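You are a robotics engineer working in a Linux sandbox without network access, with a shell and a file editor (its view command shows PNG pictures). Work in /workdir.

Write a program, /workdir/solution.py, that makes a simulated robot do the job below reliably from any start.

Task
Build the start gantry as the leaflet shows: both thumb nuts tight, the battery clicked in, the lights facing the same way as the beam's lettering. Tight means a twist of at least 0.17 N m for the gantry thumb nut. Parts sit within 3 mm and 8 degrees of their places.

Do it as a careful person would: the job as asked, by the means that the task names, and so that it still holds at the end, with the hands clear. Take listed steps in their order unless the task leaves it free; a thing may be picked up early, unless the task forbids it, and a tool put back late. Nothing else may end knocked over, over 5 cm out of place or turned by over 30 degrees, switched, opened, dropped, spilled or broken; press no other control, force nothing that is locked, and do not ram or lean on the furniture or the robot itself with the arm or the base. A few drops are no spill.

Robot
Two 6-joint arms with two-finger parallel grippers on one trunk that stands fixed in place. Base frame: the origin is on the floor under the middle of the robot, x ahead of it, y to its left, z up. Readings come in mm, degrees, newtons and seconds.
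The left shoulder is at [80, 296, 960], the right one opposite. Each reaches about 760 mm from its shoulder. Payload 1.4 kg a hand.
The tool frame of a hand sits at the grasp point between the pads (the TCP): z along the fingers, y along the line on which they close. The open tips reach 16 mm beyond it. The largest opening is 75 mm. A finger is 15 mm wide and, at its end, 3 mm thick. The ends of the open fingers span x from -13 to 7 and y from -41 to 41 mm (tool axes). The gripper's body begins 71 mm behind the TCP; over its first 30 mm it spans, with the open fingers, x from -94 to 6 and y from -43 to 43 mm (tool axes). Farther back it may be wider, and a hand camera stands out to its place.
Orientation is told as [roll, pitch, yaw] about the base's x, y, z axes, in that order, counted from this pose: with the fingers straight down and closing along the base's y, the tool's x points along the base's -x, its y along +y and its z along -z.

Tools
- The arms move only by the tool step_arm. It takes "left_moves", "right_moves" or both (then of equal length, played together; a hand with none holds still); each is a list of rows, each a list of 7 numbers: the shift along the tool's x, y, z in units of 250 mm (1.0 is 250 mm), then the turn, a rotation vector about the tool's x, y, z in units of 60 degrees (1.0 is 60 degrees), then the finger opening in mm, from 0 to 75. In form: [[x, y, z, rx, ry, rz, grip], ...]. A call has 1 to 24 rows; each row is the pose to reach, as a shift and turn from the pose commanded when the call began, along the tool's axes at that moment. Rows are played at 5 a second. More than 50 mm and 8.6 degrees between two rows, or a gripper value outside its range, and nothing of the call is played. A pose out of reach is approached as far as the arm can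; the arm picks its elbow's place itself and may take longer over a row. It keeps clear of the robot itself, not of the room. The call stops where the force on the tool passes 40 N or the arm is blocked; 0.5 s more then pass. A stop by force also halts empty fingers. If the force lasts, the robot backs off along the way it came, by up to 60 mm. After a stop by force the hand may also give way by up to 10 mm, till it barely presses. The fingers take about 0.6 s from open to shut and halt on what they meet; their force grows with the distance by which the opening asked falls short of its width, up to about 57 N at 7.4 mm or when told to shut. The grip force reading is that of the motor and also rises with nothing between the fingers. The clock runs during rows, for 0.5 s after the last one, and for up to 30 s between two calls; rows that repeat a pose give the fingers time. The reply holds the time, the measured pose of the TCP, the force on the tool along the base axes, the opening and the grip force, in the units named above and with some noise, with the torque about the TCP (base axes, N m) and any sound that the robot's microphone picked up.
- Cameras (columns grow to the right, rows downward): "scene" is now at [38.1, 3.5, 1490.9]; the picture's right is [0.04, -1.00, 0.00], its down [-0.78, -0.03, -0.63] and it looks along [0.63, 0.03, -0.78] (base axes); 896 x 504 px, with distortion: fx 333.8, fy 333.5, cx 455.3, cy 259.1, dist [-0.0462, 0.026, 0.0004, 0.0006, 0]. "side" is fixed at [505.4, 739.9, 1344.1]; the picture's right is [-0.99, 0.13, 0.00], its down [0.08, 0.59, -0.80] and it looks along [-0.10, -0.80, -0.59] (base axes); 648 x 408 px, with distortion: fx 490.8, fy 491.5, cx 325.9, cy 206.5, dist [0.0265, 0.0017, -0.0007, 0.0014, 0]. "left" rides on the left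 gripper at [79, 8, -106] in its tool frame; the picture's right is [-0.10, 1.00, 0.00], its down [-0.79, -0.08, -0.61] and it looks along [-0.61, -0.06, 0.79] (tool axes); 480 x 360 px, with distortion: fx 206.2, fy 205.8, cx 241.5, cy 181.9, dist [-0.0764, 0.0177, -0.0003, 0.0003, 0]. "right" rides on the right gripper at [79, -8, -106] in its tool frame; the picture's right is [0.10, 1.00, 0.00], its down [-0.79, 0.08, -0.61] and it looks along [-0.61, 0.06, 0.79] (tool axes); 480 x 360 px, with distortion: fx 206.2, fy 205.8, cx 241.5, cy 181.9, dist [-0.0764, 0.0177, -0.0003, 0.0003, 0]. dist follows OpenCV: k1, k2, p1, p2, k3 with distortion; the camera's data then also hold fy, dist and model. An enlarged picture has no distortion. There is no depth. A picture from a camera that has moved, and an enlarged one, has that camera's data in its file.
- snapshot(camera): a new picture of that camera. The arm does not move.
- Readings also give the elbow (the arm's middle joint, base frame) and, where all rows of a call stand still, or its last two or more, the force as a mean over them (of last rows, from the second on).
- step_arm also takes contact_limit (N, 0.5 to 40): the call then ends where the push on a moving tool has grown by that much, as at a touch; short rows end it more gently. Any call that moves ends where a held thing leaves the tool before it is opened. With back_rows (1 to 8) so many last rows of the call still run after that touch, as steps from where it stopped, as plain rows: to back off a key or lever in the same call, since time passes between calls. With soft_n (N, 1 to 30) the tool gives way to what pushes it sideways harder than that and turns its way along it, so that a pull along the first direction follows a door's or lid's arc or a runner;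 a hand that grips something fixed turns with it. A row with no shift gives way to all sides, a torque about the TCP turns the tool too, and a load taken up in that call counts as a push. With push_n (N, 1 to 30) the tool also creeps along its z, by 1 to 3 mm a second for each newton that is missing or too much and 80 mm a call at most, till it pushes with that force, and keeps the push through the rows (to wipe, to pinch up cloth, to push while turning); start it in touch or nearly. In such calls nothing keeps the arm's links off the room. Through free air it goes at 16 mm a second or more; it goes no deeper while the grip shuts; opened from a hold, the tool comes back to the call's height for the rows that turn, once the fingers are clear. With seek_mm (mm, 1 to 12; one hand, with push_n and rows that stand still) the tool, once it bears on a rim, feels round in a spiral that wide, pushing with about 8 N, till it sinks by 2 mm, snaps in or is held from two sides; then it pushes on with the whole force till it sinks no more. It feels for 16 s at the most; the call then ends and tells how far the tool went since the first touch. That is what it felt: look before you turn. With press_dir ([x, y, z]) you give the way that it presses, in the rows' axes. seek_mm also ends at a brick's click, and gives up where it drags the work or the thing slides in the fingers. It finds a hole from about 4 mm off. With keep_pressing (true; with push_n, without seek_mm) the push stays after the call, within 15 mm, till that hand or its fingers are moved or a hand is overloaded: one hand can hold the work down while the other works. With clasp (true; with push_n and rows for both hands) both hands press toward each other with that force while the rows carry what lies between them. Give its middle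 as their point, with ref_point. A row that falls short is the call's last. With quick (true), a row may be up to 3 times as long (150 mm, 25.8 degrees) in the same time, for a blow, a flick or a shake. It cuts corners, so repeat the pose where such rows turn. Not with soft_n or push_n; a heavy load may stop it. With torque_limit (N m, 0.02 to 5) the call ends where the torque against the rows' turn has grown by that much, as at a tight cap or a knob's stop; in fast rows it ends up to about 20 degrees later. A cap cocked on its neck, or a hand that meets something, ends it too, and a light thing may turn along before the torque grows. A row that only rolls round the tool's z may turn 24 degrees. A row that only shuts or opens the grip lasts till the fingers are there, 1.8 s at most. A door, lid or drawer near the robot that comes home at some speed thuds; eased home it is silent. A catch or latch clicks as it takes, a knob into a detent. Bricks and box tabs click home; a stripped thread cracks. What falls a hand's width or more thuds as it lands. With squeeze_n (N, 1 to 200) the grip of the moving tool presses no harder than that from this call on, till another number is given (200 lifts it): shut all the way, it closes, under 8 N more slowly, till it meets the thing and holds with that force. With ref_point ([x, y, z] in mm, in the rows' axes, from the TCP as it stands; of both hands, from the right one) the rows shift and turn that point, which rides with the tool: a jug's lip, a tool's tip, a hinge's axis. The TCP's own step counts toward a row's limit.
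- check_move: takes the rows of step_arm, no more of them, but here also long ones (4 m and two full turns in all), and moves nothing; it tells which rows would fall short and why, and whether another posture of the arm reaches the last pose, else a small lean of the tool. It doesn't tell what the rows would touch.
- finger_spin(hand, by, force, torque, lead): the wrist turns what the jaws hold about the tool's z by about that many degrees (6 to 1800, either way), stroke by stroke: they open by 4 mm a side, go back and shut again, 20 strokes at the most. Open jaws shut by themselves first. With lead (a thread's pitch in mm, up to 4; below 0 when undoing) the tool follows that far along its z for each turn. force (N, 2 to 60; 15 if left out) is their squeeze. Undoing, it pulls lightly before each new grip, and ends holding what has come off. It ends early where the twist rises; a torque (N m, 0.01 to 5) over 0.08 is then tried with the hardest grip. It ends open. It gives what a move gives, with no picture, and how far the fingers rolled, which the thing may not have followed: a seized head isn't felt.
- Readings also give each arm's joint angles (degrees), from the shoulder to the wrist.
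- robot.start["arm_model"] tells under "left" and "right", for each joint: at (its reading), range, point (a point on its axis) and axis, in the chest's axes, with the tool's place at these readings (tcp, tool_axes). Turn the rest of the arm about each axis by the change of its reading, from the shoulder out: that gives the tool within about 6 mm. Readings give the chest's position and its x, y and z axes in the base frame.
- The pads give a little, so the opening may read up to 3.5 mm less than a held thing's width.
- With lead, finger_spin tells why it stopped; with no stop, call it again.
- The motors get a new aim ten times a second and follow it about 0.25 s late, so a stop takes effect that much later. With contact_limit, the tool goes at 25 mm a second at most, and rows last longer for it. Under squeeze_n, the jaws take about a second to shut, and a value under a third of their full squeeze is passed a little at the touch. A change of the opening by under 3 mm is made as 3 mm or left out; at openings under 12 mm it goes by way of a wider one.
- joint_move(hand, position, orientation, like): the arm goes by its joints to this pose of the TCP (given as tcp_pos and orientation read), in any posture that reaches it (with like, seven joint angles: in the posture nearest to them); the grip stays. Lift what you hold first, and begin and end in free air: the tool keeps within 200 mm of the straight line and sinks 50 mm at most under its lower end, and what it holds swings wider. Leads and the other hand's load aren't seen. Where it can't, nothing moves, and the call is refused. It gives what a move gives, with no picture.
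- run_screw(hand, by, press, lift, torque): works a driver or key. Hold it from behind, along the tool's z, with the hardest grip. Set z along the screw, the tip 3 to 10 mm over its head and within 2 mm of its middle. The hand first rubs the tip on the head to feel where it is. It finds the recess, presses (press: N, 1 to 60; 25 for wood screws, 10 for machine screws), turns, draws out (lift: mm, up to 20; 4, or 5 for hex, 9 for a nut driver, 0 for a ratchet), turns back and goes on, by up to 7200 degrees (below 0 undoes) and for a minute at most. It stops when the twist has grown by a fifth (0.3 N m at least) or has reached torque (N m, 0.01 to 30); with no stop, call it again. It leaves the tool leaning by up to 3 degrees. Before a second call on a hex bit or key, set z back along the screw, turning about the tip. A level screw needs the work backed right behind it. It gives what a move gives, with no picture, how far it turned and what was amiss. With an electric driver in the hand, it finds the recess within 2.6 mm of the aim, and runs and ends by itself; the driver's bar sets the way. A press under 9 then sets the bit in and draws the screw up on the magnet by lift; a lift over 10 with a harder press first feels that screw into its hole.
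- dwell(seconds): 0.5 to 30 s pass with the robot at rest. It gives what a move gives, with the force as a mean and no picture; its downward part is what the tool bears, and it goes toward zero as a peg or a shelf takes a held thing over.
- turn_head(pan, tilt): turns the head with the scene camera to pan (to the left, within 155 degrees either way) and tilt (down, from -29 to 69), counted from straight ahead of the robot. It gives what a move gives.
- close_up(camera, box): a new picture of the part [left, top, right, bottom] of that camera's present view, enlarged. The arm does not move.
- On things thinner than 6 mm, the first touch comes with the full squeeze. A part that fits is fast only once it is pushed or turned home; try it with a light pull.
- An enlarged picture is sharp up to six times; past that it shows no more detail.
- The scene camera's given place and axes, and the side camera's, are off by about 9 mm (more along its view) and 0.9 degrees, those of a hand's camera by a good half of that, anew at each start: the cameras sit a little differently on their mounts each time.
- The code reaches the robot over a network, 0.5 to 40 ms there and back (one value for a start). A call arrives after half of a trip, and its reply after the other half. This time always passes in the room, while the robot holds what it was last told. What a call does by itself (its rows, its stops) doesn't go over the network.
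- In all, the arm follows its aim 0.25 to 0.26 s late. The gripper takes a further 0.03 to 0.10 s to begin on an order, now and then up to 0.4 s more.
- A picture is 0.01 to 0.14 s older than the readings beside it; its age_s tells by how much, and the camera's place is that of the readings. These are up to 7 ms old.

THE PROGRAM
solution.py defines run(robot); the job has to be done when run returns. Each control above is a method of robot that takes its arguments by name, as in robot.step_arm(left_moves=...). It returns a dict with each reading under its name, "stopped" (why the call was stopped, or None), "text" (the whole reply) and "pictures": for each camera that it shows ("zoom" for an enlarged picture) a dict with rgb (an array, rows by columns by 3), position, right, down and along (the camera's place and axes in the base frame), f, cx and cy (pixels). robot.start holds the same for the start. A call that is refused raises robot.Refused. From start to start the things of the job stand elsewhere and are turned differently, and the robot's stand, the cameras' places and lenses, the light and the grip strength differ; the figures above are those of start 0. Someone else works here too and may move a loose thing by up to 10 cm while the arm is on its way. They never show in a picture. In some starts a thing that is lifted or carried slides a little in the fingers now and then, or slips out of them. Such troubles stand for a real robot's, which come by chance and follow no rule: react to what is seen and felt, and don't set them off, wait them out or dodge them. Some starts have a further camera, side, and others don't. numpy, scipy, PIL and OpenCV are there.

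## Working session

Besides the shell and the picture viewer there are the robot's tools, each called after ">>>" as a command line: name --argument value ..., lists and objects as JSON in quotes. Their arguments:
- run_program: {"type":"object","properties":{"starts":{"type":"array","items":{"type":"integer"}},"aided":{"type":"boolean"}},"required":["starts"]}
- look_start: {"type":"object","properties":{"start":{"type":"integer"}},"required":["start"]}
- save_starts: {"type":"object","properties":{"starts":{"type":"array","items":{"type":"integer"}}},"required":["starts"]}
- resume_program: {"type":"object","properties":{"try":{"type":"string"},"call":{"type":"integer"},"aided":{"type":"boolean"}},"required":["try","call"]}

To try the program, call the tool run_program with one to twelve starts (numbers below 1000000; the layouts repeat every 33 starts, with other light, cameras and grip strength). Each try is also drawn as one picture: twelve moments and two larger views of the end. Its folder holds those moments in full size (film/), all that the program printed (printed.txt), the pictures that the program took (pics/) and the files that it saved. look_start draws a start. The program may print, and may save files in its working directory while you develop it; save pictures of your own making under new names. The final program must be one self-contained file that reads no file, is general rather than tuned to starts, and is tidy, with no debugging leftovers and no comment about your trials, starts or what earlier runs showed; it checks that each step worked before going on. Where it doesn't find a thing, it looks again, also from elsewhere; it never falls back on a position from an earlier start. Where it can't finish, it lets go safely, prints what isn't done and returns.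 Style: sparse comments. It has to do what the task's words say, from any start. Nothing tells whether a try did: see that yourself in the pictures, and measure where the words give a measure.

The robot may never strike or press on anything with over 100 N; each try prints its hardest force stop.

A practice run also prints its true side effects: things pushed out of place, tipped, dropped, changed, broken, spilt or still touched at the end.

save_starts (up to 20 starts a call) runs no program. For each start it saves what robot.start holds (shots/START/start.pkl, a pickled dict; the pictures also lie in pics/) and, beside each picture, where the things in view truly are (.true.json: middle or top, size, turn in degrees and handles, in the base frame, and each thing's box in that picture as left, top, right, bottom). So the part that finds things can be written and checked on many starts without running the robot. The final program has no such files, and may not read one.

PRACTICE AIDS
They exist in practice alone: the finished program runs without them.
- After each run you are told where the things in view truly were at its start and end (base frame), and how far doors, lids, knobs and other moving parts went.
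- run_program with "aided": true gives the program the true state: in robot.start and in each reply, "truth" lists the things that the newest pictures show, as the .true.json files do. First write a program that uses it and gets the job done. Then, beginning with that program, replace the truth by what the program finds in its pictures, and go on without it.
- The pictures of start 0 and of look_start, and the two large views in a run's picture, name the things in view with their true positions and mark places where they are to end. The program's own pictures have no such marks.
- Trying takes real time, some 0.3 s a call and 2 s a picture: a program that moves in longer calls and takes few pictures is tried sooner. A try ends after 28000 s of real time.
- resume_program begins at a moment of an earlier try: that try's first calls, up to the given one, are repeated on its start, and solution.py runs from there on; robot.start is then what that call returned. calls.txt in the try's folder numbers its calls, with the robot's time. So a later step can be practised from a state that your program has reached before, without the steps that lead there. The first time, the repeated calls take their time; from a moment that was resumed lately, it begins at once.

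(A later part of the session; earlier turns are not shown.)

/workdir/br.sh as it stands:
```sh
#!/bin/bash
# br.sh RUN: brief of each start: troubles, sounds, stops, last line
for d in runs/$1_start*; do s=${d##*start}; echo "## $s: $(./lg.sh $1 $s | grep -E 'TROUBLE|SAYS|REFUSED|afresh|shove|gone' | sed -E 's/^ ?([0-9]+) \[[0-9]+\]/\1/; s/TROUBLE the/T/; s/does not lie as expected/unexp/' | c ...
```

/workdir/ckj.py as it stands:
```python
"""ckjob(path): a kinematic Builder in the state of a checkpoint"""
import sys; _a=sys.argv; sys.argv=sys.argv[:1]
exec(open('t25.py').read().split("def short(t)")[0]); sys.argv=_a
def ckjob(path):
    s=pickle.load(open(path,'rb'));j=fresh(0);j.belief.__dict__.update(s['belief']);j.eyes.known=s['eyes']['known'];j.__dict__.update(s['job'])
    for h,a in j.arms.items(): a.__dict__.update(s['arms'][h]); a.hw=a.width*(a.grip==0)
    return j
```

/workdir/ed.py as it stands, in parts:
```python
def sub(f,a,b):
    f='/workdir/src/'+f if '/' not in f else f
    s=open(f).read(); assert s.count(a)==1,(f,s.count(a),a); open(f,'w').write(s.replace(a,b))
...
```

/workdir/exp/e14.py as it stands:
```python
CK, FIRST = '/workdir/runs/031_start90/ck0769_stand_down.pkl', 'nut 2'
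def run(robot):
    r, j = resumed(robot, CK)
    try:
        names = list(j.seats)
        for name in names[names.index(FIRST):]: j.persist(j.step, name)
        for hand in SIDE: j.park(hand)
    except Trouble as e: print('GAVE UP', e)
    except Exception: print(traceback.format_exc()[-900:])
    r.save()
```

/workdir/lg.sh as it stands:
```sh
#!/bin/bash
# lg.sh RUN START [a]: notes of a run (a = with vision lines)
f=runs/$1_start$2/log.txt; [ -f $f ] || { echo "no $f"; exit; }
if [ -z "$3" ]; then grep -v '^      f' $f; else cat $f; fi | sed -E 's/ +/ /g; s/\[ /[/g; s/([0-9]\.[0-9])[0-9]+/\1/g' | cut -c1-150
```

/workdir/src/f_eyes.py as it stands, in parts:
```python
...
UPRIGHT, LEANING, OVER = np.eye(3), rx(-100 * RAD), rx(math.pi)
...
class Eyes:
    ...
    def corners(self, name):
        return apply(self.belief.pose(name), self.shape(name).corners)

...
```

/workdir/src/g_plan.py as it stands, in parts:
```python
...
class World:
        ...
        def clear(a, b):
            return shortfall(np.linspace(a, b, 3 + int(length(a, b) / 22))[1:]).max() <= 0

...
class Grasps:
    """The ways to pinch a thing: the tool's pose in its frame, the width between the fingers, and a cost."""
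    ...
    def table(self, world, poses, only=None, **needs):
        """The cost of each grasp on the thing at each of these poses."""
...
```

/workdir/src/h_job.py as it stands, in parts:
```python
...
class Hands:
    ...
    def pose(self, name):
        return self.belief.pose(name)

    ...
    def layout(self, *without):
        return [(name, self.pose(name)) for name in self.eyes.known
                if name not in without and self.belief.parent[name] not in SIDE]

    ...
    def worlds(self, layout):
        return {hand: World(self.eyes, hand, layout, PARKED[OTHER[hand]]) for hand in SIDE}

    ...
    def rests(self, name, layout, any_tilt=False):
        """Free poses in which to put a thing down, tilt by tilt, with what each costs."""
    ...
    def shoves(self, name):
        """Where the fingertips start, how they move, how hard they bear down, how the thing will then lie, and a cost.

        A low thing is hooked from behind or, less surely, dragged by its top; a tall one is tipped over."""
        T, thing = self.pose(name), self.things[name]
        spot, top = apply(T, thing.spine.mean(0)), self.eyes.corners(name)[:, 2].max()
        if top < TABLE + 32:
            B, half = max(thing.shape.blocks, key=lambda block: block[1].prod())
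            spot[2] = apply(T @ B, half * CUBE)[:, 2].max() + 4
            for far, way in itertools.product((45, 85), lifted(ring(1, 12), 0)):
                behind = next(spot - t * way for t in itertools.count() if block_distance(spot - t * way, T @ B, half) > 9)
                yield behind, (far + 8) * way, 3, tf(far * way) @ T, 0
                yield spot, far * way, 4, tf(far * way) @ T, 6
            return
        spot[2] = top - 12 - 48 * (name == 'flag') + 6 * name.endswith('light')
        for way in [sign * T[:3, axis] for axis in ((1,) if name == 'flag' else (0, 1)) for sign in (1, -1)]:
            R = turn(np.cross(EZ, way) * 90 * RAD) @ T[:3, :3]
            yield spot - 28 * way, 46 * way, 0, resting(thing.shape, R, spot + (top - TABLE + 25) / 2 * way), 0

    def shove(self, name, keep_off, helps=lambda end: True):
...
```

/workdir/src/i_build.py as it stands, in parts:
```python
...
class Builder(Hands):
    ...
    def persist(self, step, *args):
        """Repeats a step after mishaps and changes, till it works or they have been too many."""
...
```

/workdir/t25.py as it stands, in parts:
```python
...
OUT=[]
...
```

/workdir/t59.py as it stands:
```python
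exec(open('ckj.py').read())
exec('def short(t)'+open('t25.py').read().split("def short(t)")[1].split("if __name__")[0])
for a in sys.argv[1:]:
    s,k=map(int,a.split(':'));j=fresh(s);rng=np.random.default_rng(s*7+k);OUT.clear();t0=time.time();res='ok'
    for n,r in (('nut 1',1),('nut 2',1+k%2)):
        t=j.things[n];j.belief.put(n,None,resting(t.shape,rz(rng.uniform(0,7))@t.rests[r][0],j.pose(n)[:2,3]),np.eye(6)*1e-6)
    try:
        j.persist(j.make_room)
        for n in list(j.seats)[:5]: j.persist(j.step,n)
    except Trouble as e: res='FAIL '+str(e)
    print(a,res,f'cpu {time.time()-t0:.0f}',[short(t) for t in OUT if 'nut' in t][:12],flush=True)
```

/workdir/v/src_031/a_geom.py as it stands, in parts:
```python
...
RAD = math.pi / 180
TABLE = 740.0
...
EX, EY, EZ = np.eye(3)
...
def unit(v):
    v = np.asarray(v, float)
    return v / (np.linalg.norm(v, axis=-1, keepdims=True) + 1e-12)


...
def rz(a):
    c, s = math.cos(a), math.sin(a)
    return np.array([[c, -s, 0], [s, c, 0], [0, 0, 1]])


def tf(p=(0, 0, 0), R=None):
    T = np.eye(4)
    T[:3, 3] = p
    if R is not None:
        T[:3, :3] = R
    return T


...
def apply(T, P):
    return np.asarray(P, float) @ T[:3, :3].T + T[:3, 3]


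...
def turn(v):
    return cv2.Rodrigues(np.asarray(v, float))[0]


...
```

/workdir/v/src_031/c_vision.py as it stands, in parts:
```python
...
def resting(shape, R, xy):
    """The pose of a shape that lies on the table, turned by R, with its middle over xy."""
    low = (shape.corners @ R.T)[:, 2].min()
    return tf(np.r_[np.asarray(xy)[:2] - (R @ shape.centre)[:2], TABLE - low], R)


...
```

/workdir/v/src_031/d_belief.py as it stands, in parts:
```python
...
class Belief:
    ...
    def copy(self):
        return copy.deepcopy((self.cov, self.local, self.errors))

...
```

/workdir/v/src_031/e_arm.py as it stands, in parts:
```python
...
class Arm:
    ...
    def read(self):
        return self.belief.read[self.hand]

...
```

```bash
cd /workdir && ./lg.sh 032 90 a | cut -c1-200 | tail -50; ls runs/032_start90 | head -50
```

```text
 f001 4 t926 scene nut 2 b0.7 c0.9 L198 [0. 0. 0. 0. 0. 0.] id
 926 [4] TROUBLE no way was found to bring the nut 2 to its place
 f002 10 t931 scene nut 2 b0.7 c0.9 L199 [0. 0. 0. 0. 0. 0.] id
 931 [10] TROUBLE no way was found to bring the nut 2 to its place
 f003 16 t933 scene nut 2 b0.7 c0.9 L199 [0. 0. 0. 0. 0. 0.] id
 933 [16] TROUBLE no way was found to bring the nut 2 to its place
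 f004 22 t936 scene nut 2 b0.7 c0.9 L199 [0. 0. 0. 0. 0. 0.] id
 936 [22] TROUBLE no way was found to bring the nut 2 to its place
 f005 28 t939 scene nut 2 b0.7 c0.9 L199 [0. 0. 0. 0. 0. 0.] id
 939 [28] TROUBLE no way was found to bring the nut 2 to its place
 f006 34 t942 scene nut 2 b0.7 c0.9 L198 [0. 0. 0. 0. 0. 0.] id
 942 [34] TROUBLE no way was found to bring the nut 2 to its place
 f007 40 t944 scene nut 2 b0.7 c0.9 L199 [0. 0. 0. 0. 0. 0.] id
 944 [40] TROUBLE no way was found to bring the nut 2 to its place
calls.txt
ck0769_stepnut2.pkl
f001_nut2.jpg
f002_nut2.jpg
f003_nut2.jpg
f004_nut2.jpg
f005_nut2.jpg
f006_nut2.jpg
f007_nut2.jpg
film
film.png
log.pkl
log.txt
pics
printed.txt
solution.py
```

View /workdir/runs/032_start90/film.png

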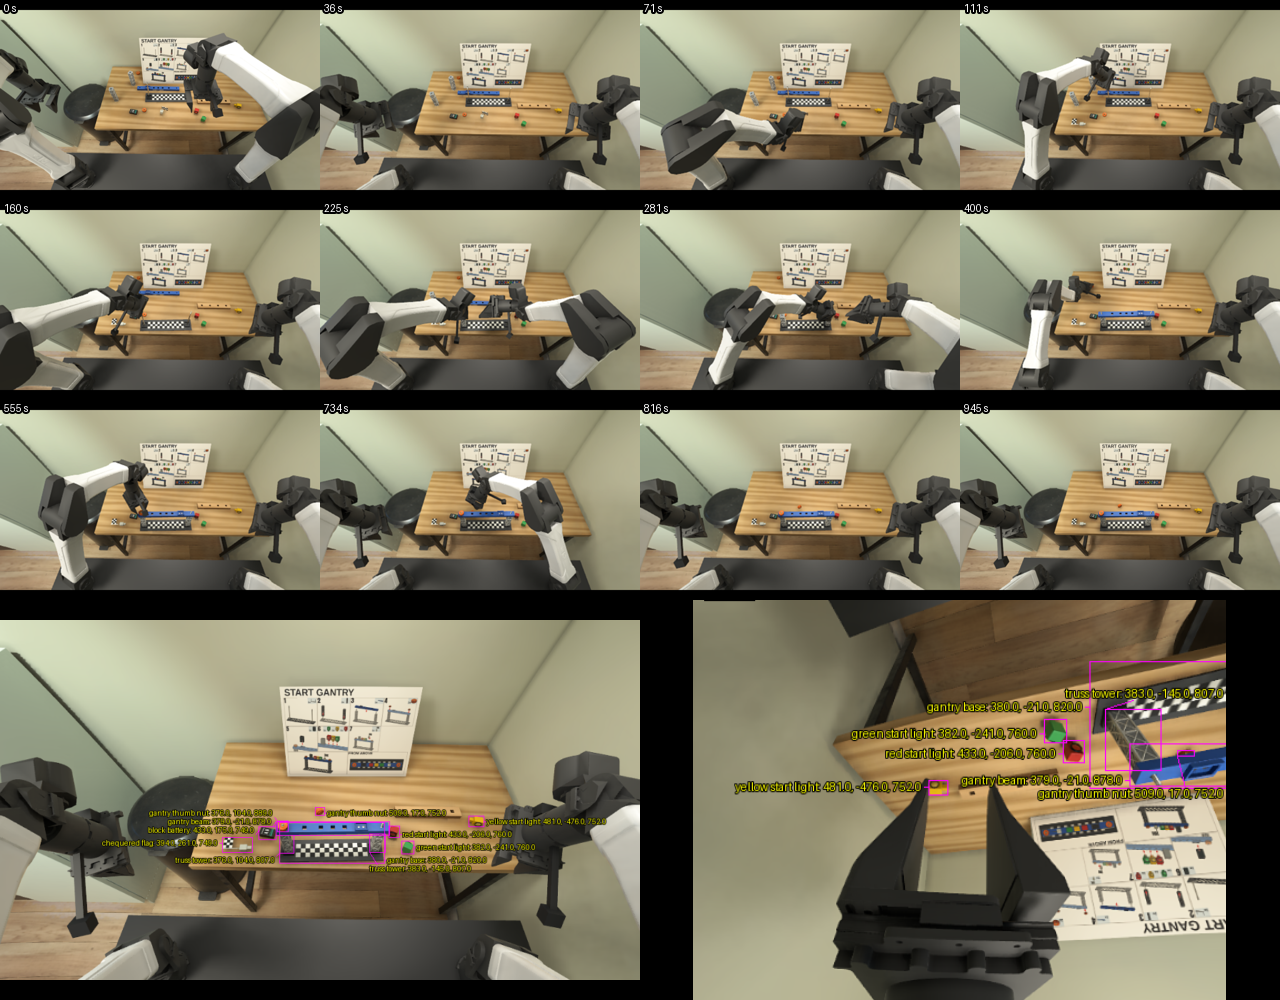

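```bash
cd /workdir && cat > /tmp/dbg2.py <<'E'
exec(open('ckj.py').read())
j=ckjob('runs/032_start90/ck0769_stepnut2.pkl')
print(j.shoved, j.eyes.known)
n='nut 2';T=j.pose(n);print(np.round(T,2))
g=j.grasps[n];t=j.things[n];print(len(g.poses))
g=j.grasps[n]=Grasps(t)
for yaw in range(0,360,15):
  row=[]
  for r in (1,2):
    T=resting(t.shape,rz(yaw*RAD)@t.rests[r][0],(509,17))
    for h,w in j.worlds(j.layout(n)).items():
        c=g.table(w,T@t.twins).min(0); row.append([int(k) for k in np.nonzero(np.isfinite(c))[0]])
  print(yaw,row)
E
python3 /tmp/dbg2.py; grep -n "def checkpoint" -A10 exp/devtools.py; ./lg.sh 031 90 | cut -c1-170 | awk '$1>690' | head -40
```

```text
Counter({'nut 2': 6, 'beam': 1, 'nut 1': 1}) ['leaflet', 'base', 'rack', 'battery', 'flag', 'red light', 'yellow light', 'green light', 'tower 1', 'tower 2', 'beam', 'nut 1', 'nut 2']
[[ -0.4   -0.01  -0.92 507.71]
 [  0.92  -0.01  -0.4    5.01]
 [ -0.    -1.     0.02 752.01]
 [  0.     0.     0.     1.  ]]
32
0 [[26, 27], [20], [9, 26], [19, 20]]
15 [[], [9, 10, 11, 20, 24], [], [9, 10, 11, 12, 13, 19, 20, 24]]
30 [[], [24], [], [9, 10, 11]]
45 [[], [24], [], [9]]
60 [[], [], [], []]
75 [[], [], [], []]
90 [[], [], [], []]
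105 [[], [], [], []]
120 [[], [], [9], []]
135 [[24, 25], [], [9, 10, 24, 25], []]
150 [[24], [], [9, 10, 11], []]
165 [[9, 10, 11, 20, 24], [], [9, 10, 11, 12, 13, 19, 20, 24], []]
180 [[10, 11, 20, 24], [], [10, 11, 12, 13, 19, 20], []]
195 [[20, 24], [24, 25, 26, 27], [19, 20], [9, 24, 25, 26]]
210 [[], [24], [19, 20], [9, 24]]
225 [[], [24], [], [24]]
240 [[], [24], [], [9]]
255 [[], [], [], []]
270 [[], [], [], []]
285 [[24], [], [], []]
300 [[24], [], [24], []]
315 [[9, 20, 24], [20], [9, 19, 24], [19]]
330 [[24], [20], [9, 10, 24], [19, 20]]
345 [[24, 25, 26, 27], [20], [9, 24, 25, 26], [19, 20]]
41:def checkpoint(j, tag):
42-    n = len(j.robot.log) - 1 + getattr(j.robot, 'before', 0)
43-    s = dict(belief=j.belief.__dict__, eyes={k: getattr(j.eyes, k) for k in ('known', 'phantoms', 'wood')},
44-             lenses={c: {k: (v.shape if k == 'rgb' else v) for k, v in p.items()} for c, p in j.eyes.lenses.items()},
45-             arms={h: {k: ({a: b for a, b in v.items() if a != 'pictures'} if k == 'reply' else v) for k, v in a.__dict__.items() if k not in ('robot', 'belief')} for h, a in j.arms.items()},
46-             job={k: v for k, v in j.__dict__.items() if k in ('placed', 'site', 'done', 'fast', 'attempts', 'pad_give', 'shoved')}, n=n)
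47-    pickle.dump(s, open(f'ck{n:04d}_{tag.replace(" ", "")}.pkl', 'wb'))
48-def resumed(robot, path):
49-    s = pickle.load(open(path, 'rb')); r = Log(robot); r.before = s['n']
50-    pics = {c.split()[0]: dict(p, rgb=np.zeros(p['rgb'], np.uint8)) for c, p in s['lenses'].items()}
51-    r.start = dict(s['arms']['left']['reply'], **{k: v for k, v in s['arms']['right']['reply'].items() if k.startswith('right')}, pictures=pics)
 699 [582] twists [0. 0.3 0.3 0.3 0.3 0.3 0.3 0.3 0.3 0.4 ] turned 8.6
 702 [587] seated ['left camera'] [0.2 -0.0 1. -0.4 -1.3 0.0]
 702 [588] == nut 2: right cost 2.9 tilt 30 stop None
 715 [596] TROUBLE the nut 2 is no longer there
 719 [601] == nut 2: right cost 4.1 tilt 30 stop None
 726 [606] TROUBLE the nut 2 is not free to be taken so
 728 [610] == nut 2: right cost 4.2 tilt 30 stop None
 736 [615] TROUBLE the nut 2 is not free to be taken so
 740 [620] == nut 2: right cost 3.8 tilt 0 stop None
 749 [627] TROUBLE the nut 2 is no longer there
 753 [632] == nut 2: right cost 4.1 tilt 30 stop None
 756 [635] TROUBLE the nut 2 does not lie as expected
 758 [639] == shove nut 2 left 5.9 tilt 30 by [80.5 -46.5 0. ] 3
 791 [663] == shove nut 2 left 9.8 tilt 30 by [26.5 -45.9 0. ] 3
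 817 [681] == shove nut 2 left 9.8 tilt 30 by [26.5 -45.9 0. ] 3
 843 [700] == shove nut 2 left 9.8 tilt 30 by [-0. -53. 0.] 3
 868 [718] == shove nut 2 left 9.8 tilt 30 by [-0. -53. 0.] 3
 894 [737] == shove nut 2 left 9.8 tilt 30 by [-0. -53. 0.] 3
 921 [758] TROUBLE no way was found to bring the nut 2 to its place
 924 [764] TROUBLE no way was found to bring the nut 2 to its place
 926 [770] TROUBLE no way was found to bring the nut 2 to its place
```

```bash
cd /workdir && cat > p_tmp.py <<'E'
from ed import *
sub('h_job.py',"""        A low thing is hooked from behind or, less surely, dragged by its top; a tall one is tipped over.\"\"\"
        T, thing = self.pose(name), self.things[name]
        spot, top = apply(T, thing.spine.mean(0)), self.eyes.corners(name)[:, 2].max()
        if top < TABLE + 32:
""","""        A low thing is hooked from behind or dragged by its top; a tall one, or a nut on its edge, is tipped over.\"\"\"
        T, thing = self.pose(name), self.things[name]
        spot, top = apply(T, thing.spine.mean(0)), self.eyes.corners(name)[:, 2].max()
        ways = [sign * T[:3, axis] for axis in ((1,) if name == 'flag' else (0, 1)) for sign in (1, -1)]
        if name.startswith('nut') and abs(T[2, 2]) < 0.5:
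            ways = [-unit(T[:3, 2] * (1, 1, 0))]
        for way in ways if top >= TABLE + 32 or len(ways) == 1 else ():
            spot[2] = top - 12 - 48 * (name == 'flag') + 6 * (top < TABLE + 44)
            R = turn(np.cross(EZ, way) * 90 * RAD) @ T[:3, :3]
            yield spot - 28 * way, 46 * way, 0, resting(thing.shape, R, spot + (top - TABLE + 25) / 2 * way), 0
        if top < TABLE + 32:
""")
sub('h_job.py',"""                yield spot, far * way, 4, tf(far * way) @ T, 6
            return
        spot[2] = top - 12 - 48 * (name == 'flag') + 6 * name.endswith('light')
        for way in [sign * T[:3, axis] for axis in ((1,) if name == 'flag' else (0, 1)) for sign in (1, -1)]:
            R = turn(np.cross(EZ, way) * 90 * RAD) @ T[:3, :3]
            yield spot - 28 * way, 46 * way, 0, resting(thing.shape, R, spot + (top - TABLE + 25) / 2 * way), 0
""","""                yield spot.copy(), far * way, 4, tf(far * way) @ T, 6
""")
E
python3 p_tmp.py && rm p_tmp.py && grep -n "def shoves" -A24 src/h_job.py
sed -i "s|    r, j = resumed(robot, CK)$|    r, j = resumed(robot, CK); j.shoved.clear()|" exp/e14.py; python3 build.py exp/e14.py
cat > /tmp/dbg3.py <<'E'
exec(open('ckj.py').read())
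j=ckjob('runs/032_start90/ck0769_stepnut2.pkl'); j.shoved.clear(); OUT.clear()
try: j.persist(j.step,'nut 2')
except Trouble as e: print('FAIL',e)
print(*OUT,sep='\n')
E
python3 /tmp/dbg3.py | cut -c1-150 | head -20; timeout 300 python3 t59.py 5:1
```

```text
351:    def shoves(self, name):
352-        """Where the fingertips start, how they move, how hard they bear down, how the thing will then lie, and a cost.
353-
354-        A low thing is hooked from behind or dragged by its top; a tall one, or a nut on its edge, is tipped over."""
355-        T, thing = self.pose(name), self.things[name]
356-        spot, top = apply(T, thing.spine.mean(0)), self.eyes.corners(name)[:, 2].max()
357-        ways = [sign * T[:3, axis] for axis in ((1,) if name == 'flag' else (0, 1)) for sign in (1, -1)]
358-        if name.startswith('nut') and abs(T[2, 2]) < 0.5:
359-            ways = [-unit(T[:3, 2] * (1, 1, 0))]
360-        for way in ways if top >= TABLE + 32 or len(ways) == 1 else ():
361-            spot[2] = top - 12 - 48 * (name == 'flag') + 6 * (top < TABLE + 44)
362-            R = turn(np.cross(EZ, way) * 90 * RAD) @ T[:3, :3]
363-            yield spot - 28 * way, 46 * way, 0, resting(thing.shape, R, spot + (top - TABLE + 25) / 2 * way), 0
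364-        if top < TABLE + 32:
365-            B, half = max(thing.shape.blocks, key=lambda block: block[1].prod())
366-            spot[2] = apply(T @ B, half * CUBE)[:, 2].max() + 4
367-            for far, way in itertools.product((45, 85), lifted(ring(1, 12), 0)):
368-                behind = next(spot - t * way for t in itertools.count() if block_distance(spot - t * way, T @ B, half) > 9)
369-                yield behind, (far + 8) * way, 3, tf(far * way) @ T, 0
370-                yield spot.copy(), far * way, 4, tf(far * way) @ T, 6
371-
372-    def shove(self, name, keep_off, helps=lambda end: True):
373-        """Shifts a thing with the shut fingertips, if possible to a pose that helps. Returns whether there was a way."""
374-        if self.shoved[name] >= 6:
375-            return False
2990 lines
== shove nut 2 left 3.8 tilt 30 by [42.16 18.4  -0.  ] 0
== nut 2: right cost 2.6 tilt 29 stop None
== screw right 242
5:1 ok cpu 35 ['leaving nut 1 None', 'shove nut 1 L 5 t10 by [ 43 -13 -0 ] 0', 'nut 1: L 2 t15', 'nut 2: L 11 t15 stop [380 366 752]', 'nut 2: L 2 t15']
```

```bash
cd /workdir && sed -i 's/yield spot.copy(), far/yield spot, far/' src/h_job.py && python3 build.py exp/e14.py
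```

```text
2990 lines
```

>>> resume_program --try "031_start90" --call 769

```text
start 90: the program ran to its end; ended at 1805 s after 786 calls; force stops 0; side effects: none; picture: runs/033_start90/film.png
truly, at the start (base frame, mm): gantry base middle [546.0, -39.0, 820.0], turned -89.0 degrees; gantry beam middle [617.0, 29.0, 751.0], turned -91.0 degrees; truss tower middle [657.0, 205.0, 800.0], turned -117.0 degrees; truss tower middle [525.0, 300.0, 800.0], turned -80.0 degrees; red start light middle [433.0, -206.0, 760.0], turned -110.0 degrees; yellow start light middle [481.0, -476.0, 752.0], turned -9.0 degrees; green start light middle [382.0, -241.0, 760.0], turned 61.0 degrees; chequered flag middle [423.0, -11.0, 784.0], turned -110.0 degrees; gantry thumb nut middle [447.0, 110.0, 746.0], turned -84.0 degrees; gantry thumb nut middle [761.0, 182.0, 746.0], turned -146.0 degrees; block battery middle [433.0, 175.0, 749.0], turned -11.0 degrees
truly, at the end (base frame, mm): gantry base middle [380.0, -21.0, 820.0], turned -88.0 degrees; gantry beam middle [380.0, -21.0, 878.0], turned 91.0 degrees; truss tower middle [377.0, 104.0, 807.0], turned -88.0 degrees; truss tower middle [383.0, -146.0, 807.0], turned -178.0 degrees; red start light middle [382.0, -51.0, 891.0], turned 90.0 degrees; yellow start light middle [381.0, -22.0, 891.0], turned 91.0 degrees; green start light middle [380.0, 8.0, 891.0], turned 91.0 degrees; chequered flag middle [377.0, 65.0, 915.0], turned 91.0 degrees; gantry thumb nut middle [383.0, -146.0, 889.0], turned 30.0 degrees; gantry thumb nut middle [376.0, 104.0, 889.0], turned -145.0 degrees; block battery middle [381.0, -94.0, 906.0], turned -87.0 degrees
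```

```bash
cd /workdir && ./lg.sh 033 90 | cut -c1-150 | head -60; ./br.sh 033 2>/dev/null | head -20
```

```text
 926 [2] == shove nut 2 left 3.8 tilt 30 by [42.1 18.4 -0. ] 0
 936 [5] TROUBLE the nut 2 does not lie as expected
 938 [9] == shove nut 2 left 3.8 tilt 30 by [-41.1 -20.5 -0. ] 0
 962 [28] == nut 2: right cost 2.6 tilt 30 stop None
 976 [40] width 24.6 of 25.2 force 50.3
 983 [46] witness merit 0.8 of 10 from [-121.1 204.3 22.7]
 991 [60] aligned 1 [-0.0 -0.4 13.4 0.7 0.3 0.2] way [0.1 0.0] sd [0.2 0.1 0.1 0.2 0.3 0.6]
 993 [61] sunk [-0.3 0.7 0.8 2.4 1.0 0.2]
 993 [65] seen [0.3 1.0 0.5 1.5 0.9 0.3]
 993 [65] felt [0.2 0.0 -0.1 1.5 0.9 0.3]
 995 [70] pressed [0.1 0.6 0.3 0.8 0.8 0.3]
 1000 [78] seated ['right camera', 'left camera'] [0.2 0.2 0.4 -0.7 -0.1 0.3]
 1000 [78] == screw nut 2 right stroke 241.7
 1029 [94] stroke off [-0.7 1.2 -3.0 -0.2 0.3 0.8] lag 1.4 m 0.0
 1038 [99] nut [-0.1 0.5 5.9] base [370.6 -34.0] 89.7
 1054 [105] stroke off [-0.7 2.4 -1.8 -0. 0.0 0.8] lag 1.3 m 0.1
 1062 [110] nut [-0.2 0.4 5.4] base [371.1 -34.7] 89.6
 1077 [115] stroke off [-1.2 3.0 -1.6 0.2 -0.1 0.9 ] lag 1.3 m 0.0
 1086 [120] nut [-0.2 0.4 4.8] base [370.9 -34.4] 89.6
 1101 [124] stroke off [-0.7 3.1 -2.2 0.2 -0.0 0.9] lag 1.3 m 0.1
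 1110 [129] nut [-0.3 0.4 4.2] base [370.6 -34.1] 89.6
 1123 [133] stroke off [-0.6 2.2 -1.3 0.1 0.1 0.9] lag 1.5 m 0.0
 1132 [138] nut [-0.3 0.3 3.5] base [370.8 -34.1] 89.6
 1146 [142] stroke off [-0.9 2.8 -1.0 0.2 -0.2 0.9] lag 1.3 m 0.0
 1155 [147] nut [-0.2 0.2 2.2] base [370.2 -34.5] 89.5
 1170 [151] stroke off [-0.7 3.0 -1.7 0.1 0.1 0.8] lag 1.3 m 0.0
 1179 [156] nut [-0.2 0.2 2.0] base [370.5 -34.4] 89.5
 1193 [160] stroke off [-0.5 2.3 -1.5 0.0 0.0 0.8] lag 1.4 m 0.1
 1202 [165] nut [-0.1 0.0 1.3] base [370.3 -34.9] 89.5
 1216 [169] stroke off [-0.9 2.3 -2.3 0.1 0.2 0.8] lag 1.4 m 0.0
 1225 [174] nut [-0.1 0.0 0.7] base [370.1 -34.9] 89.4
 1233 [177] SAYS stopped in row 16 (right hand): the torque grew by the amount asked; the commanded pose is []
 1234 [178] stopped stopped in row 16 (right hand): the torque grew by the amount 
 1234 [178] stroke off [-0.1 3.0 -0.7 0.8 -0.3 131.1] lag 0.3 m 0.0
 1239 [182] nut [-0.1 -0.0 0.4] base [370.2 -35.0] 89.4
 1240 [183] width 24.6 of 25.2 force 50.4
 1258 [199] twists [0. 0.2 0.3 0.3 0.3 0.3 0.3 0.3 0.3 0.3 0.3 0.4 0.3 0.4 0.3 0.4 0.4] turned 12.1
 1262 [204] seated ['right camera'] [-0.1 -0.0 0.3 0.4 -0.5 0.1]
 1262 [205] == battery: left cost 9.8 tilt 30 stop [500. 123. 748.5]
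 1280 [218] width 25.3 of 26.0 force 49.2
 1292 [230] put down at height -0.4 off [-2.7 1.4 -0.1 0.0 0.9 -0. ]
 1296 [235] == battery: right cost 5.9 tilt 45 stop [400. -340. 740.]
 1318 [252] width 25.3 of 26.0 force 50.0
 1334 [264] put down at height 0.6 off [-1.7 5.4 1.1 2.2 0.1 0.1]
 1338 [275] == battery: right cost 10.6 tilt 45 stop [500. 77. 748.5]
 1343 [283] TROUBLE the battery does not lie as expected
 1346 [288] == battery: right cost 10.8 tilt 45 stop [500. 77. 748.5]
 1350 [296] TROUBLE the battery does not lie as expected
 1353 [301] == battery: right cost 11.6 tilt 45 stop [500. 77. 748.5]
 1356 [309] TROUBLE the battery does not lie as expected
 1360 [314] == battery: right cost 11.8 tilt 52 stop [391.5 -400.0 753. ]
 1376 [327] width 16.3 of 17.0 force 50.6
 1391 [339] put down at height -0.1 off [-3.2 0.5 0.0 0.2 0.8 -0.0]
 1395 [344] == battery: right cost 5.8 tilt 38 stop [400. -340. 740.]
 1407 [354] width 16.3 of 17.0 force 50.1
 1423 [366] put down at height -0.1 off [-2.4 2.6 0.1 0.8 0.5 0.0]
 1427 [371] == battery: right cost 1.5 tilt 15 stop None
 1442 [382] width 16.3 of 17.0 force 49.6
 1448 [388] witness merit 0.9 of 2 from [-185.6 127.7 70.7]
 1458 [402] aligned 1 [0.2 -0.1 9.0 -0.0 -0.2 1.0] way [0.1 0.1 ] sd [0.1 0.1 0.1 0.2 0.2 0.2]
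## 90: 926 == shove nut 2 left 3.8 tilt 30 by [42.1 18.4 -0. ] 0|936 T nut 2 unexp|938 == shove nut 2 left 3.8 tilt 30 by [-41.1 -20.5 -0. ] 0|1233 SAYS stopped in row 16 (right hand): the torque grew by the amoun|1343 T battery unexp|1350 T battery unexp|1356 T battery unexp|
```

```bash
cd /workdir && cat src/a_geom.py src/e_arm.py
```

```text
"""Builds the start gantry: finds the parts, plans grasps and regrasps, and fits each part under the hand's camera."""
import collections
import contextlib
import copy
import functools
import itertools
import math
import traceback  #D

import cv2
import numpy as np
from scipy.spatial.distance import cdist
from scipy.spatial.transform import Rotation

RAD = math.pi / 180
TABLE = 740.0
SIDE = {'left': 1, 'right': -1}
OTHER = {'left': 'right', 'right': 'left'}
EX, EY, EZ = np.eye(3)


# ---------------------------------------------------------------- frames

def unit(v):
    v = np.asarray(v, float)
    return v / (np.linalg.norm(v, axis=-1, keepdims=True) + 1e-12)


def rx(a):
    c, s = math.cos(a), math.sin(a)
    return np.array([[1, 0, 0], [0, c, -s], [0, s, c]])


def ry(a):
    c, s = math.cos(a), math.sin(a)
    return np.array([[c, 0, s], [0, 1, 0], [-s, 0, c]])


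def rz(a):
    c, s = math.cos(a), math.sin(a)
    return np.array([[c, -s, 0], [s, c, 0], [0, 0, 1]])


def tf(p=(0, 0, 0), R=None):
    T = np.eye(4)
    T[:3, 3] = p
    if R is not None:
        T[:3, :3] = R
    return T


def inv(T):
    return tf(-T[:3, :3].T @ T[:3, 3], T[:3, :3].T)


def apply(T, P):
    return np.asarray(P, float) @ T[:3, :3].T + T[:3, 3]


def rotvec(R):
    return Rotation.from_matrix(R[:3, :3]).as_rotvec()


def turn(v):
    return cv2.Rodrigues(np.asarray(v, float))[0]


def nudged(T, d):
    """T shifted by d[:3] and turned about its own origin by d[3:], both in the outer axes."""
    return tf(T[:3, 3] + d[:3], turn(d[3:6]) @ T[:3, :3])


def gap(A, B):
    """The nudge that takes B to A."""
    return np.r_[A[:3, 3] - B[:3, 3], rotvec(A[:3, :3] @ B[:3, :3].T)]


def lever(arm):
    """Turns a nudge about one point into the same nudge about a point that lies `arm` away."""
    M = np.eye(6)
    M[:3, 3:] = np.cross(arm, np.eye(3))
    return M


def axes(T):
    return np.kron(np.eye(2), T[:3, :3])


def variance(shift, angle):
    """The covariance of a nudge with these standard errors, in mm and degrees."""
    return np.diag(np.r_[np.broadcast_to(shift, 3), np.broadcast_to(angle, 3) * RAD] ** 2)


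def raised(T, dz):
    return tf((0, 0, dz)) @ T


def backed_off(T, distance):
    return T @ tf((0, 0, -distance))


def heading(T):
    return math.atan2(T[1, 0], T[0, 0])


def read_pose(reply, hand):
    R = Rotation.from_euler('xyz', reply[hand + '_orientation'], degrees=True).as_matrix()
    return tf(reply[hand + '_tcp_pos'], R @ np.diag([-1.0, 1, -1]))


def camera_pose(picture):
    U, _, V = np.linalg.svd(np.array([picture['right'], picture['down'], picture['along']], float).T)
    return tf(picture['position'], U @ V)


# ---------------------------------------------------------------- arm kinematics

Q_LOW = np.array([-100, -60, -80, -84, -84, -114]) * RAD
Q_HIGH = np.array([100, 110, 78, 84, 84, 114]) * RAD
CHAIN = (((0, 0, 0), 2), ((20, 0, 0), 1), ((0, 0, 264), 1), ((245, 0, 60), 1), ((74, 0, 0), 2), ((0, 0, 0), 0))
WRIST_TO_TOOL = tf((166.3, 0, -44), ry(90 * RAD))
MASSES = ((1, (0, 0, 132), 1.4), (2, (125, 0, 50), 1.0), (3, (60, 0, 40), 0.5), (4, (30, 0, 0), 0.4),
          (5, (75, 0, -8), 0.75))


def shoulder(hand):
    return np.array([60, 300 * SIDE[hand], 960.0])


def links(hand, q):
    """The frames at the six joints and at the tool, for one set of joint angles or for many."""
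    T, frames = tf(shoulder(hand)), []
    for j, (offset, axis) in enumerate(CHAIN):
        A = np.tile(tf(offset), q.shape[:-1] + (1, 1))
        a, b = (axis + 1) % 3, (axis + 2) % 3
        A[..., a, a] = A[..., b, b] = np.cos(q[..., j])
        A[..., b, a] = np.sin(q[..., j])
        A[..., a, b] = -A[..., b, a]
        T = T @ A
        frames.append(T)
    return frames + [T @ WRIST_TO_TOOL]


def fk(hand, q):
    return links(hand, q)[6]


def joint_lines(frames):
    return np.array([T[:3, a] for T, (_, a) in zip(frames, CHAIN)]), np.array([T[:3, 3] for T in frames[:6]])


def jacobian(hand, q, point=None):
    frames = links(hand, q)
    ways, places = joint_lines(frames)
    return np.vstack([np.cross(ways, (frames[6][:3, 3] if point is None else point) - places).T, ways.T])


def wrist_lever(hand, q):
    """The longest lever by which an upright push on the tool bears on a joint of the wrist."""
    frames = links(hand, q)
    return np.max([abs(np.cross(T[..., :3, axis], (frames[6] - T)[..., :3, 3])[..., 2])
                   for T, (_, axis) in zip(frames[3:], CHAIN[3:])], axis=0)


def loads(hand, q):
    """The torque of the arm's own weight on each joint, in N m."""
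    frames = links(hand, q)
    ways, places = joint_lines(frames)
    torque = np.zeros(6)
    for last, centre, mass in MASSES:
        arm = apply(frames[last], centre) - places
        torque[:last + 1] += (ways[:, 1] * arm[:, 0] - ways[:, 0] * arm[:, 1])[:last + 1] * mass * 9.81e-3
    return torque


def ik(hand, T):
    """Joint angles for one tool pose or for many; not a number where the arm is too short."""
    W = T @ inv(WRIST_TO_TOOL)
    w = W[..., :3, 3] - shoulder(hand)
    q1 = np.arctan2(w[..., 1], w[..., 0])
    c, s = np.cos(q1)[..., None], np.sin(q1)[..., None]
    ahead, aside = c * W[..., 0, :3] + s * W[..., 1, :3], c * W[..., 1, :3] - s * W[..., 0, :3]
    pitch = np.arctan2(-W[..., 2, 0], ahead[..., 0])
    r = np.hypot(w[..., 0], w[..., 1]) - 20 - 74 * np.cos(pitch)
    z = w[..., 2] + 74 * np.sin(pitch)
    a, b, d = 264, math.hypot(245, 60), np.hypot(r, z)
    with np.errstate(invalid='ignore'):
        q2 = np.arctan2(r, z) - np.arccos((a * a + d * d - b * b) / (2 * a * d))
        q3 = math.pi - np.arccos((a * a + b * b - d * d) / (2 * a * b)) - math.atan2(245, 60)
    return np.stack([q1, q2, q3, pitch - q2 - q3, np.arcsin(aside[..., 0].clip(-1, 1)),
                     np.arctan2(-aside[..., 2], aside[..., 1])], -1)


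def room(q):
    """How many degrees the joints keep from the ends of their ranges; below 0 out of reach."""
    return np.nan_to_num(np.minimum(q - Q_LOW, Q_HIGH - q).min(-1) / RAD, nan=-99)


def reserve(q):
    """By how many millimetres the arm could still stretch."""
    return 129 * (1 - np.cos(q[..., 2] + math.atan2(245, 60)))


def read_joints(reply, hand):
    """The joint readings, sharpened by the finer reading of the tool's pose."""
    j, s = reply[hand + '_joint angles'], SIDE[hand]
    q = np.array([-s * j[0], j[1], j[3] - 90, j[4], s * (j[5] - 90), -s * j[6]]) * RAD
    w = np.array([10] * 3 + [18 / RAD] * 3)
    A = np.vstack([jacobian(hand, q) * w[:, None], np.eye(6) * 20 / RAD])
    b = np.r_[gap(read_pose(reply, hand), fk(hand, q)) * w, np.zeros(6)]
    return q + np.linalg.lstsq(A, b, rcond=None)[0]


# ---------------------------------------------------------------- moving the arms

# By joint, backward and forward: how far it trails its command, and the least one-row pulse that moves it.
TRAIL = np.array([[0.35, 1.3, 1.25, 0.95, 0.9, 0.9], [0.35, 1.3, 0.8, 0.9, 0.9, 0.9]]) * RAD
PULSE = np.array([[1.2, 2.05, 1.9, 1.0, 1.25, 1.15], [1.2, 1.55, 1.5, 1.0, 1.25, 1.15]]) * RAD
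PULSE_GAIN = np.array([0.2, 0.57, 0.63, 0.29, 0.36, 0.33])
PULSE_NOISE = np.array([0.12, 0.06, 0.07, 0.04, 0.04, 0.04]) * RAD
STIFFNESS = np.array([80, 80, 80, 10, 10, 10.0])
JOINTS = np.arange(6)
CHOICES = np.array(list(itertools.product((0, 1), repeat=6))[1:32], bool)  # the first joint is too jerky to pulse


class Trouble(Exception):
    """A step went wrong."""


class Changed(Trouble):
    """Things are not as they were planned for."""


class Stopped(Trouble):
    """The robot ended a move early."""


def play(orders, **options):
    """Plays commanded joint angles, one a row, on one arm or on both; each comes with the way in which it ends."""
    poses = {arm: [arm.aim] for arm in orders}
    for row in zip(*(fk(arm.hand, np.array(commands)) for arm, (commands, _) in orders.items())):
        gaps = [gap(T, poses[arm][-1]) for arm, T in zip(orders, row)]
        n = max(math.ceil(max(np.linalg.norm(d[:3]) / 48, np.linalg.norm(d[3:]) / (8.3 * RAD), 1)) for d in gaps)
        for arm, d in zip(orders, gaps):
            poses[arm] += [nudged(poses[arm][-1], d * (k + 1) / n) for k in range(n)]
    count = len(poses[arm])
    for first in range(1, count, 24):
        for arm in orders:
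            steps = inv(arm.aim) @ np.array(poses[arm][first:first + 24])
            options[arm.hand + '_moves'] = np.array([[*(T[:3, 3] / 250), *(rotvec(T) / (60 * RAD)), arm.grip]
                                                     for T in steps]).tolist()
        try:
            reply = arm.robot.step_arm(**options)
        except arm.robot.Refused as refusal:
            raise Trouble(f'a move was refused: {refusal}') from None
        stopped = reply['stopped'] or ('out of reach' in reply['text'] and 'a move fell short')
        for arm, (_, way) in orders.items():
            arm.aim = poses[arm][first:first + 24][-1]
            arm.take(reply, way if first + 24 >= count and not stopped else None)
        if stopped:
            for arm in orders:
                arm.aim = read_pose(reply, arm.hand)
                arm.regain()
            raise Stopped(stopped)


class Arm:
    """Moves one arm in its true joint angles, allowing for friction."""

    def __init__(self, robot, belief, hand):
        self.robot, self.belief, self.hand = robot, belief, hand
        self.aim = read_pose(robot.start, hand)
        self.grip = min(75.0, robot.start[hand + '_width'])
        self.trail, self.pulse, self.heard = TRAIL.copy(), PULSE.copy(), ''
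        self.take(robot.start)

    def take(self, reply, last_way=None):
        self.reply, self.width = reply, reply[self.hand + '_width']
        self.heard += str(reply.get('heard', ''))
        self.belief.moved(self.hand, read_joints(reply, self.hand), last_way)

    @property
    def q(self):
        return self.belief.joints(self.hand)

    @property
    def read(self):
        return self.belief.read[self.hand]

    @property
    def pose(self):
        return self.belief.pose(self.hand)

    def solve(self, T):
        return ik(self.hand, inv(self.belief.local['robot']) @ T)

    def send(self, commands, last_way=None, **options):
        play({self: (commands, last_way)}, **options)

    def regain(self):
        """Sets the commanded pose to the measured one: rows are relative, so their sum drifts from it."""
        position, orientation, like = (list(self.reply[self.hand + key])
                                       for key in ('_tcp_pos', '_orientation', '_joint angles'))
        try:
            reply = self.robot.joint_move(hand=self.hand, position=position, orientation=orientation, like=like)
        except self.robot.Refused:
            return
        self.aim = read_pose(self.reply, self.hand)
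        self.take(reply)

    def fingers(self, width, **options):
        rows = 2 + round(abs(width - self.width) / 30)
        self.grip = float(width)
        self.send([self.read] * rows, **options)

    def commands(self, path, force=0.0):
        """Commands that lead the joints through these angles, and then let the push go; also the last way taken.

        On the way the tool bears up, or below 0 down, with that force."""
        commands, here, way = [], self.q, np.zeros(6)
        for q in path:
            way = np.where(way * (q - here) > 0, way + q - here, q - here)
            sense = np.clip(way / (0.25 * RAD), -1, 1)
            wanted = q - self.belief.misreading(self.hand, q, sense)
            if force:
                wanted += jacobian(self.hand, q)[2] * force / 1000 / STIFFNESS
            commands.append(wanted + sense * self.trail[(sense > 0).astype(int), JOINTS])
            here = q
        return commands + commands[-1:] * 2 + [wanted], way

    def follow(self, corners, speed=45.0, **options):
        """Goes through these joint angles at about `speed` mm a row."""
        path = [self.q]
        for q in corners:
            d = gap(fk(self.hand, q), fk(self.hand, path[-1]))
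            n = max(np.linalg.norm(d[:3]), 6 * np.linalg.norm(d[3:]) / RAD, 5 * abs(q - path[-1]).max() / RAD, 1) / speed
            path += list(np.linspace(path[-1], q, math.ceil(n) + 1)[1:])
        commands, way = self.commands(path[1:])
        self.send(commands, way, **options)
        late = np.clip((commands[-1] - self.read) * np.sign(way), -0.5 * RAD, 0.5 * RAD)
        self.trail[(way > 0).astype(int), JOINTS] += 0.15 * late * (abs(way) > 3 * RAD)
        self.trail = np.clip(self.trail, 0.4 * TRAIL, 1.8 * TRAIL)

    def path(self, poses):
        path = self.solve(np.array(poses))
        if room(path).min() < -3:
            raise Trouble(f"a pose is out of the {self.hand} arm's reach")
        return path

    def line(self, *poses, speed=15.0, **options):
        """Takes the tool straight from pose to pose."""
        steps = [self.pose]
        for T in poses:
            start, d = steps[-1], gap(T, steps[-1])
            n = math.ceil(max(np.linalg.norm(d[:3]), 3 * np.linalg.norm(d[3:]) / RAD, 1) / speed)
            steps += [nudged(start, d * (k + 1) / n) for k in range(n)]
        self.follow(self.path(steps[1:]), **options)

    def settle(self, T, point=(0, 0, 0), across=0.8, up=1.2, tilt=1.5, yaw=1.5, tries=6, way=EZ):
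        """Edges up to a pose by short pulses, which move the joints by less than they would slip.

        The tolerances hold at a point of the tool, and `up` along that way. Returns whether it was there already."""
        scale = np.diag(1 / np.array([across, across, up, tilt * RAD, tilt * RAD, yaw * RAD]))
        scale[:2, 2] = -way[:2] / way[2] / across
        for k in range(tries):
            miss = scale @ np.r_[apply(T, point) - apply(self.pose, point), gap(T, self.pose)[3:]]
            if abs(miss).max() < 1:
                return k == 0
            J = scale @ jacobian(self.hand, self.q, apply(self.pose, point))
            effect, plans = np.linalg.norm(J, axis=0), []
            for used in CHOICES:
                step = np.zeros(6)
                A = J[:, used]
                step[used] = np.linalg.solve(A.T @ A + np.diag((0.2 * effect[used]) ** 2), A.T @ miss)
                noise = effect * (PULSE_NOISE + 0.2 * abs(step)) * used
                plans.append((((J @ step - miss) ** 2).sum() + (noise ** 2).sum(), step))
            step = min(plans, key=lambda plan: plan[0])[1]
            if abs(step).max() > 1.2 * RAD:
                self.line(T)
            else:
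                self.tap(step)
        return False

    def tap(self, step):
        start, forward = self.read, (step > 0).astype(int)
        while True:
            push = np.sign(step) * (self.pulse[forward, JOINTS] + abs(step) / PULSE_GAIN)
            d = gap(fk(self.hand, start + push), self.aim)
            if abs(step).max() < 0.05 * RAD or (np.linalg.norm(d[:3]) < 46 and np.linalg.norm(d[3:]) < 8 * RAD):
                break
            step = step * 0.85
        self.send([start + push, start + step])
        short = np.clip((abs(step) - (self.read - start) * np.sign(step)) / PULSE_GAIN, -0.6 * RAD, 0.6 * RAD)
        self.pulse[forward, JOINTS] += 0.45 * short * (step != 0)
        self.pulse = np.clip(self.pulse, 0.5 * PULSE, 2 * PULSE)

    def arc(self, point):
        """The way along which the shoulder alone moves a point of the tool, for each millimetre of height."""
        way = jacobian(self.hand, self.q, apply(self.pose, point))[:3, 1]
        return way / way[2]

    def sink(self, depth, point=(0, 0, 0)):
        """Lowers a point of the tool softly, by the shoulder alone. Returns how far it sank."""
        before = apply(self.pose, point)
        step = np.zeros(6)
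        step[1] = -depth / jacobian(self.hand, self.q, before)[2, 1]
        lead = np.sign(step) * self.trail[int(depth > 0)]
        self.send([self.read + lead + step * k for k in (0.3, 0.65, 1, 1)])
        return before[2] - apply(self.pose, point)[2]

    def strain(self, force, point=(0, 0, 0), torque=(0, 0, 0)):
        """How far the commands must lead the joints for a point of the tool to push so, in N and N m."""
        J = jacobian(self.hand, self.q, apply(self.pose, point))
        return J.T @ np.r_[np.asarray(force) / 1000, torque] / STIFFNESS

    def press(self, force, point=(0, 0, 0)):
        start, lead = self.read, self.strain(-force * EZ, point)
        self.send([start + lead * k for k in (0.3, 0.6, 1, 1)])

    def twist(self, torque, force):
        """Turns the tool clockwise with that torque beyond the wrist's friction. Returns how far it gave, in degrees."""
        start, before = self.read, self.pose
        angle = torque / STIFFNESS[5] + self.trail[1, 5]
        lead = self.solve(nudged(before, np.r_[0, 0, 0, 0, 0, -angle])) - self.q + self.strain(-force * EZ)
        self.send([start + lead] * 3)
        return -gap(self.pose, before)[5] / RAD

    def relax(self):
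        self.send([self.read] * 2)

    def wiggle(self, point, radius, force):
        """Rubs a point of the tool round a widening circle, with a light push down."""
        J = jacobian(self.hand, self.q, apply(self.pose, point))[:2, 3:5]
        start, push = self.read, self.strain(-force * EZ, point)
        push[1] = max(push[1], self.pulse[1, 1] + 0.3 * RAD)
        rows = []
        for a in np.linspace(0, 6 * math.pi, 19):
            step = np.zeros(6)
            reach = self.trail[1, 3:5] + radius * (0.4 + 0.1 * a / math.pi) / np.maximum(np.linalg.norm(J, axis=0), 120)
            step[3:] = np.r_[reach * (math.cos(a), math.sin(a)), 2 * RAD * math.sin(1.5 * a)]
            rows.append(start + push + step)
        self.send(rows + [start + push] * 2)
```

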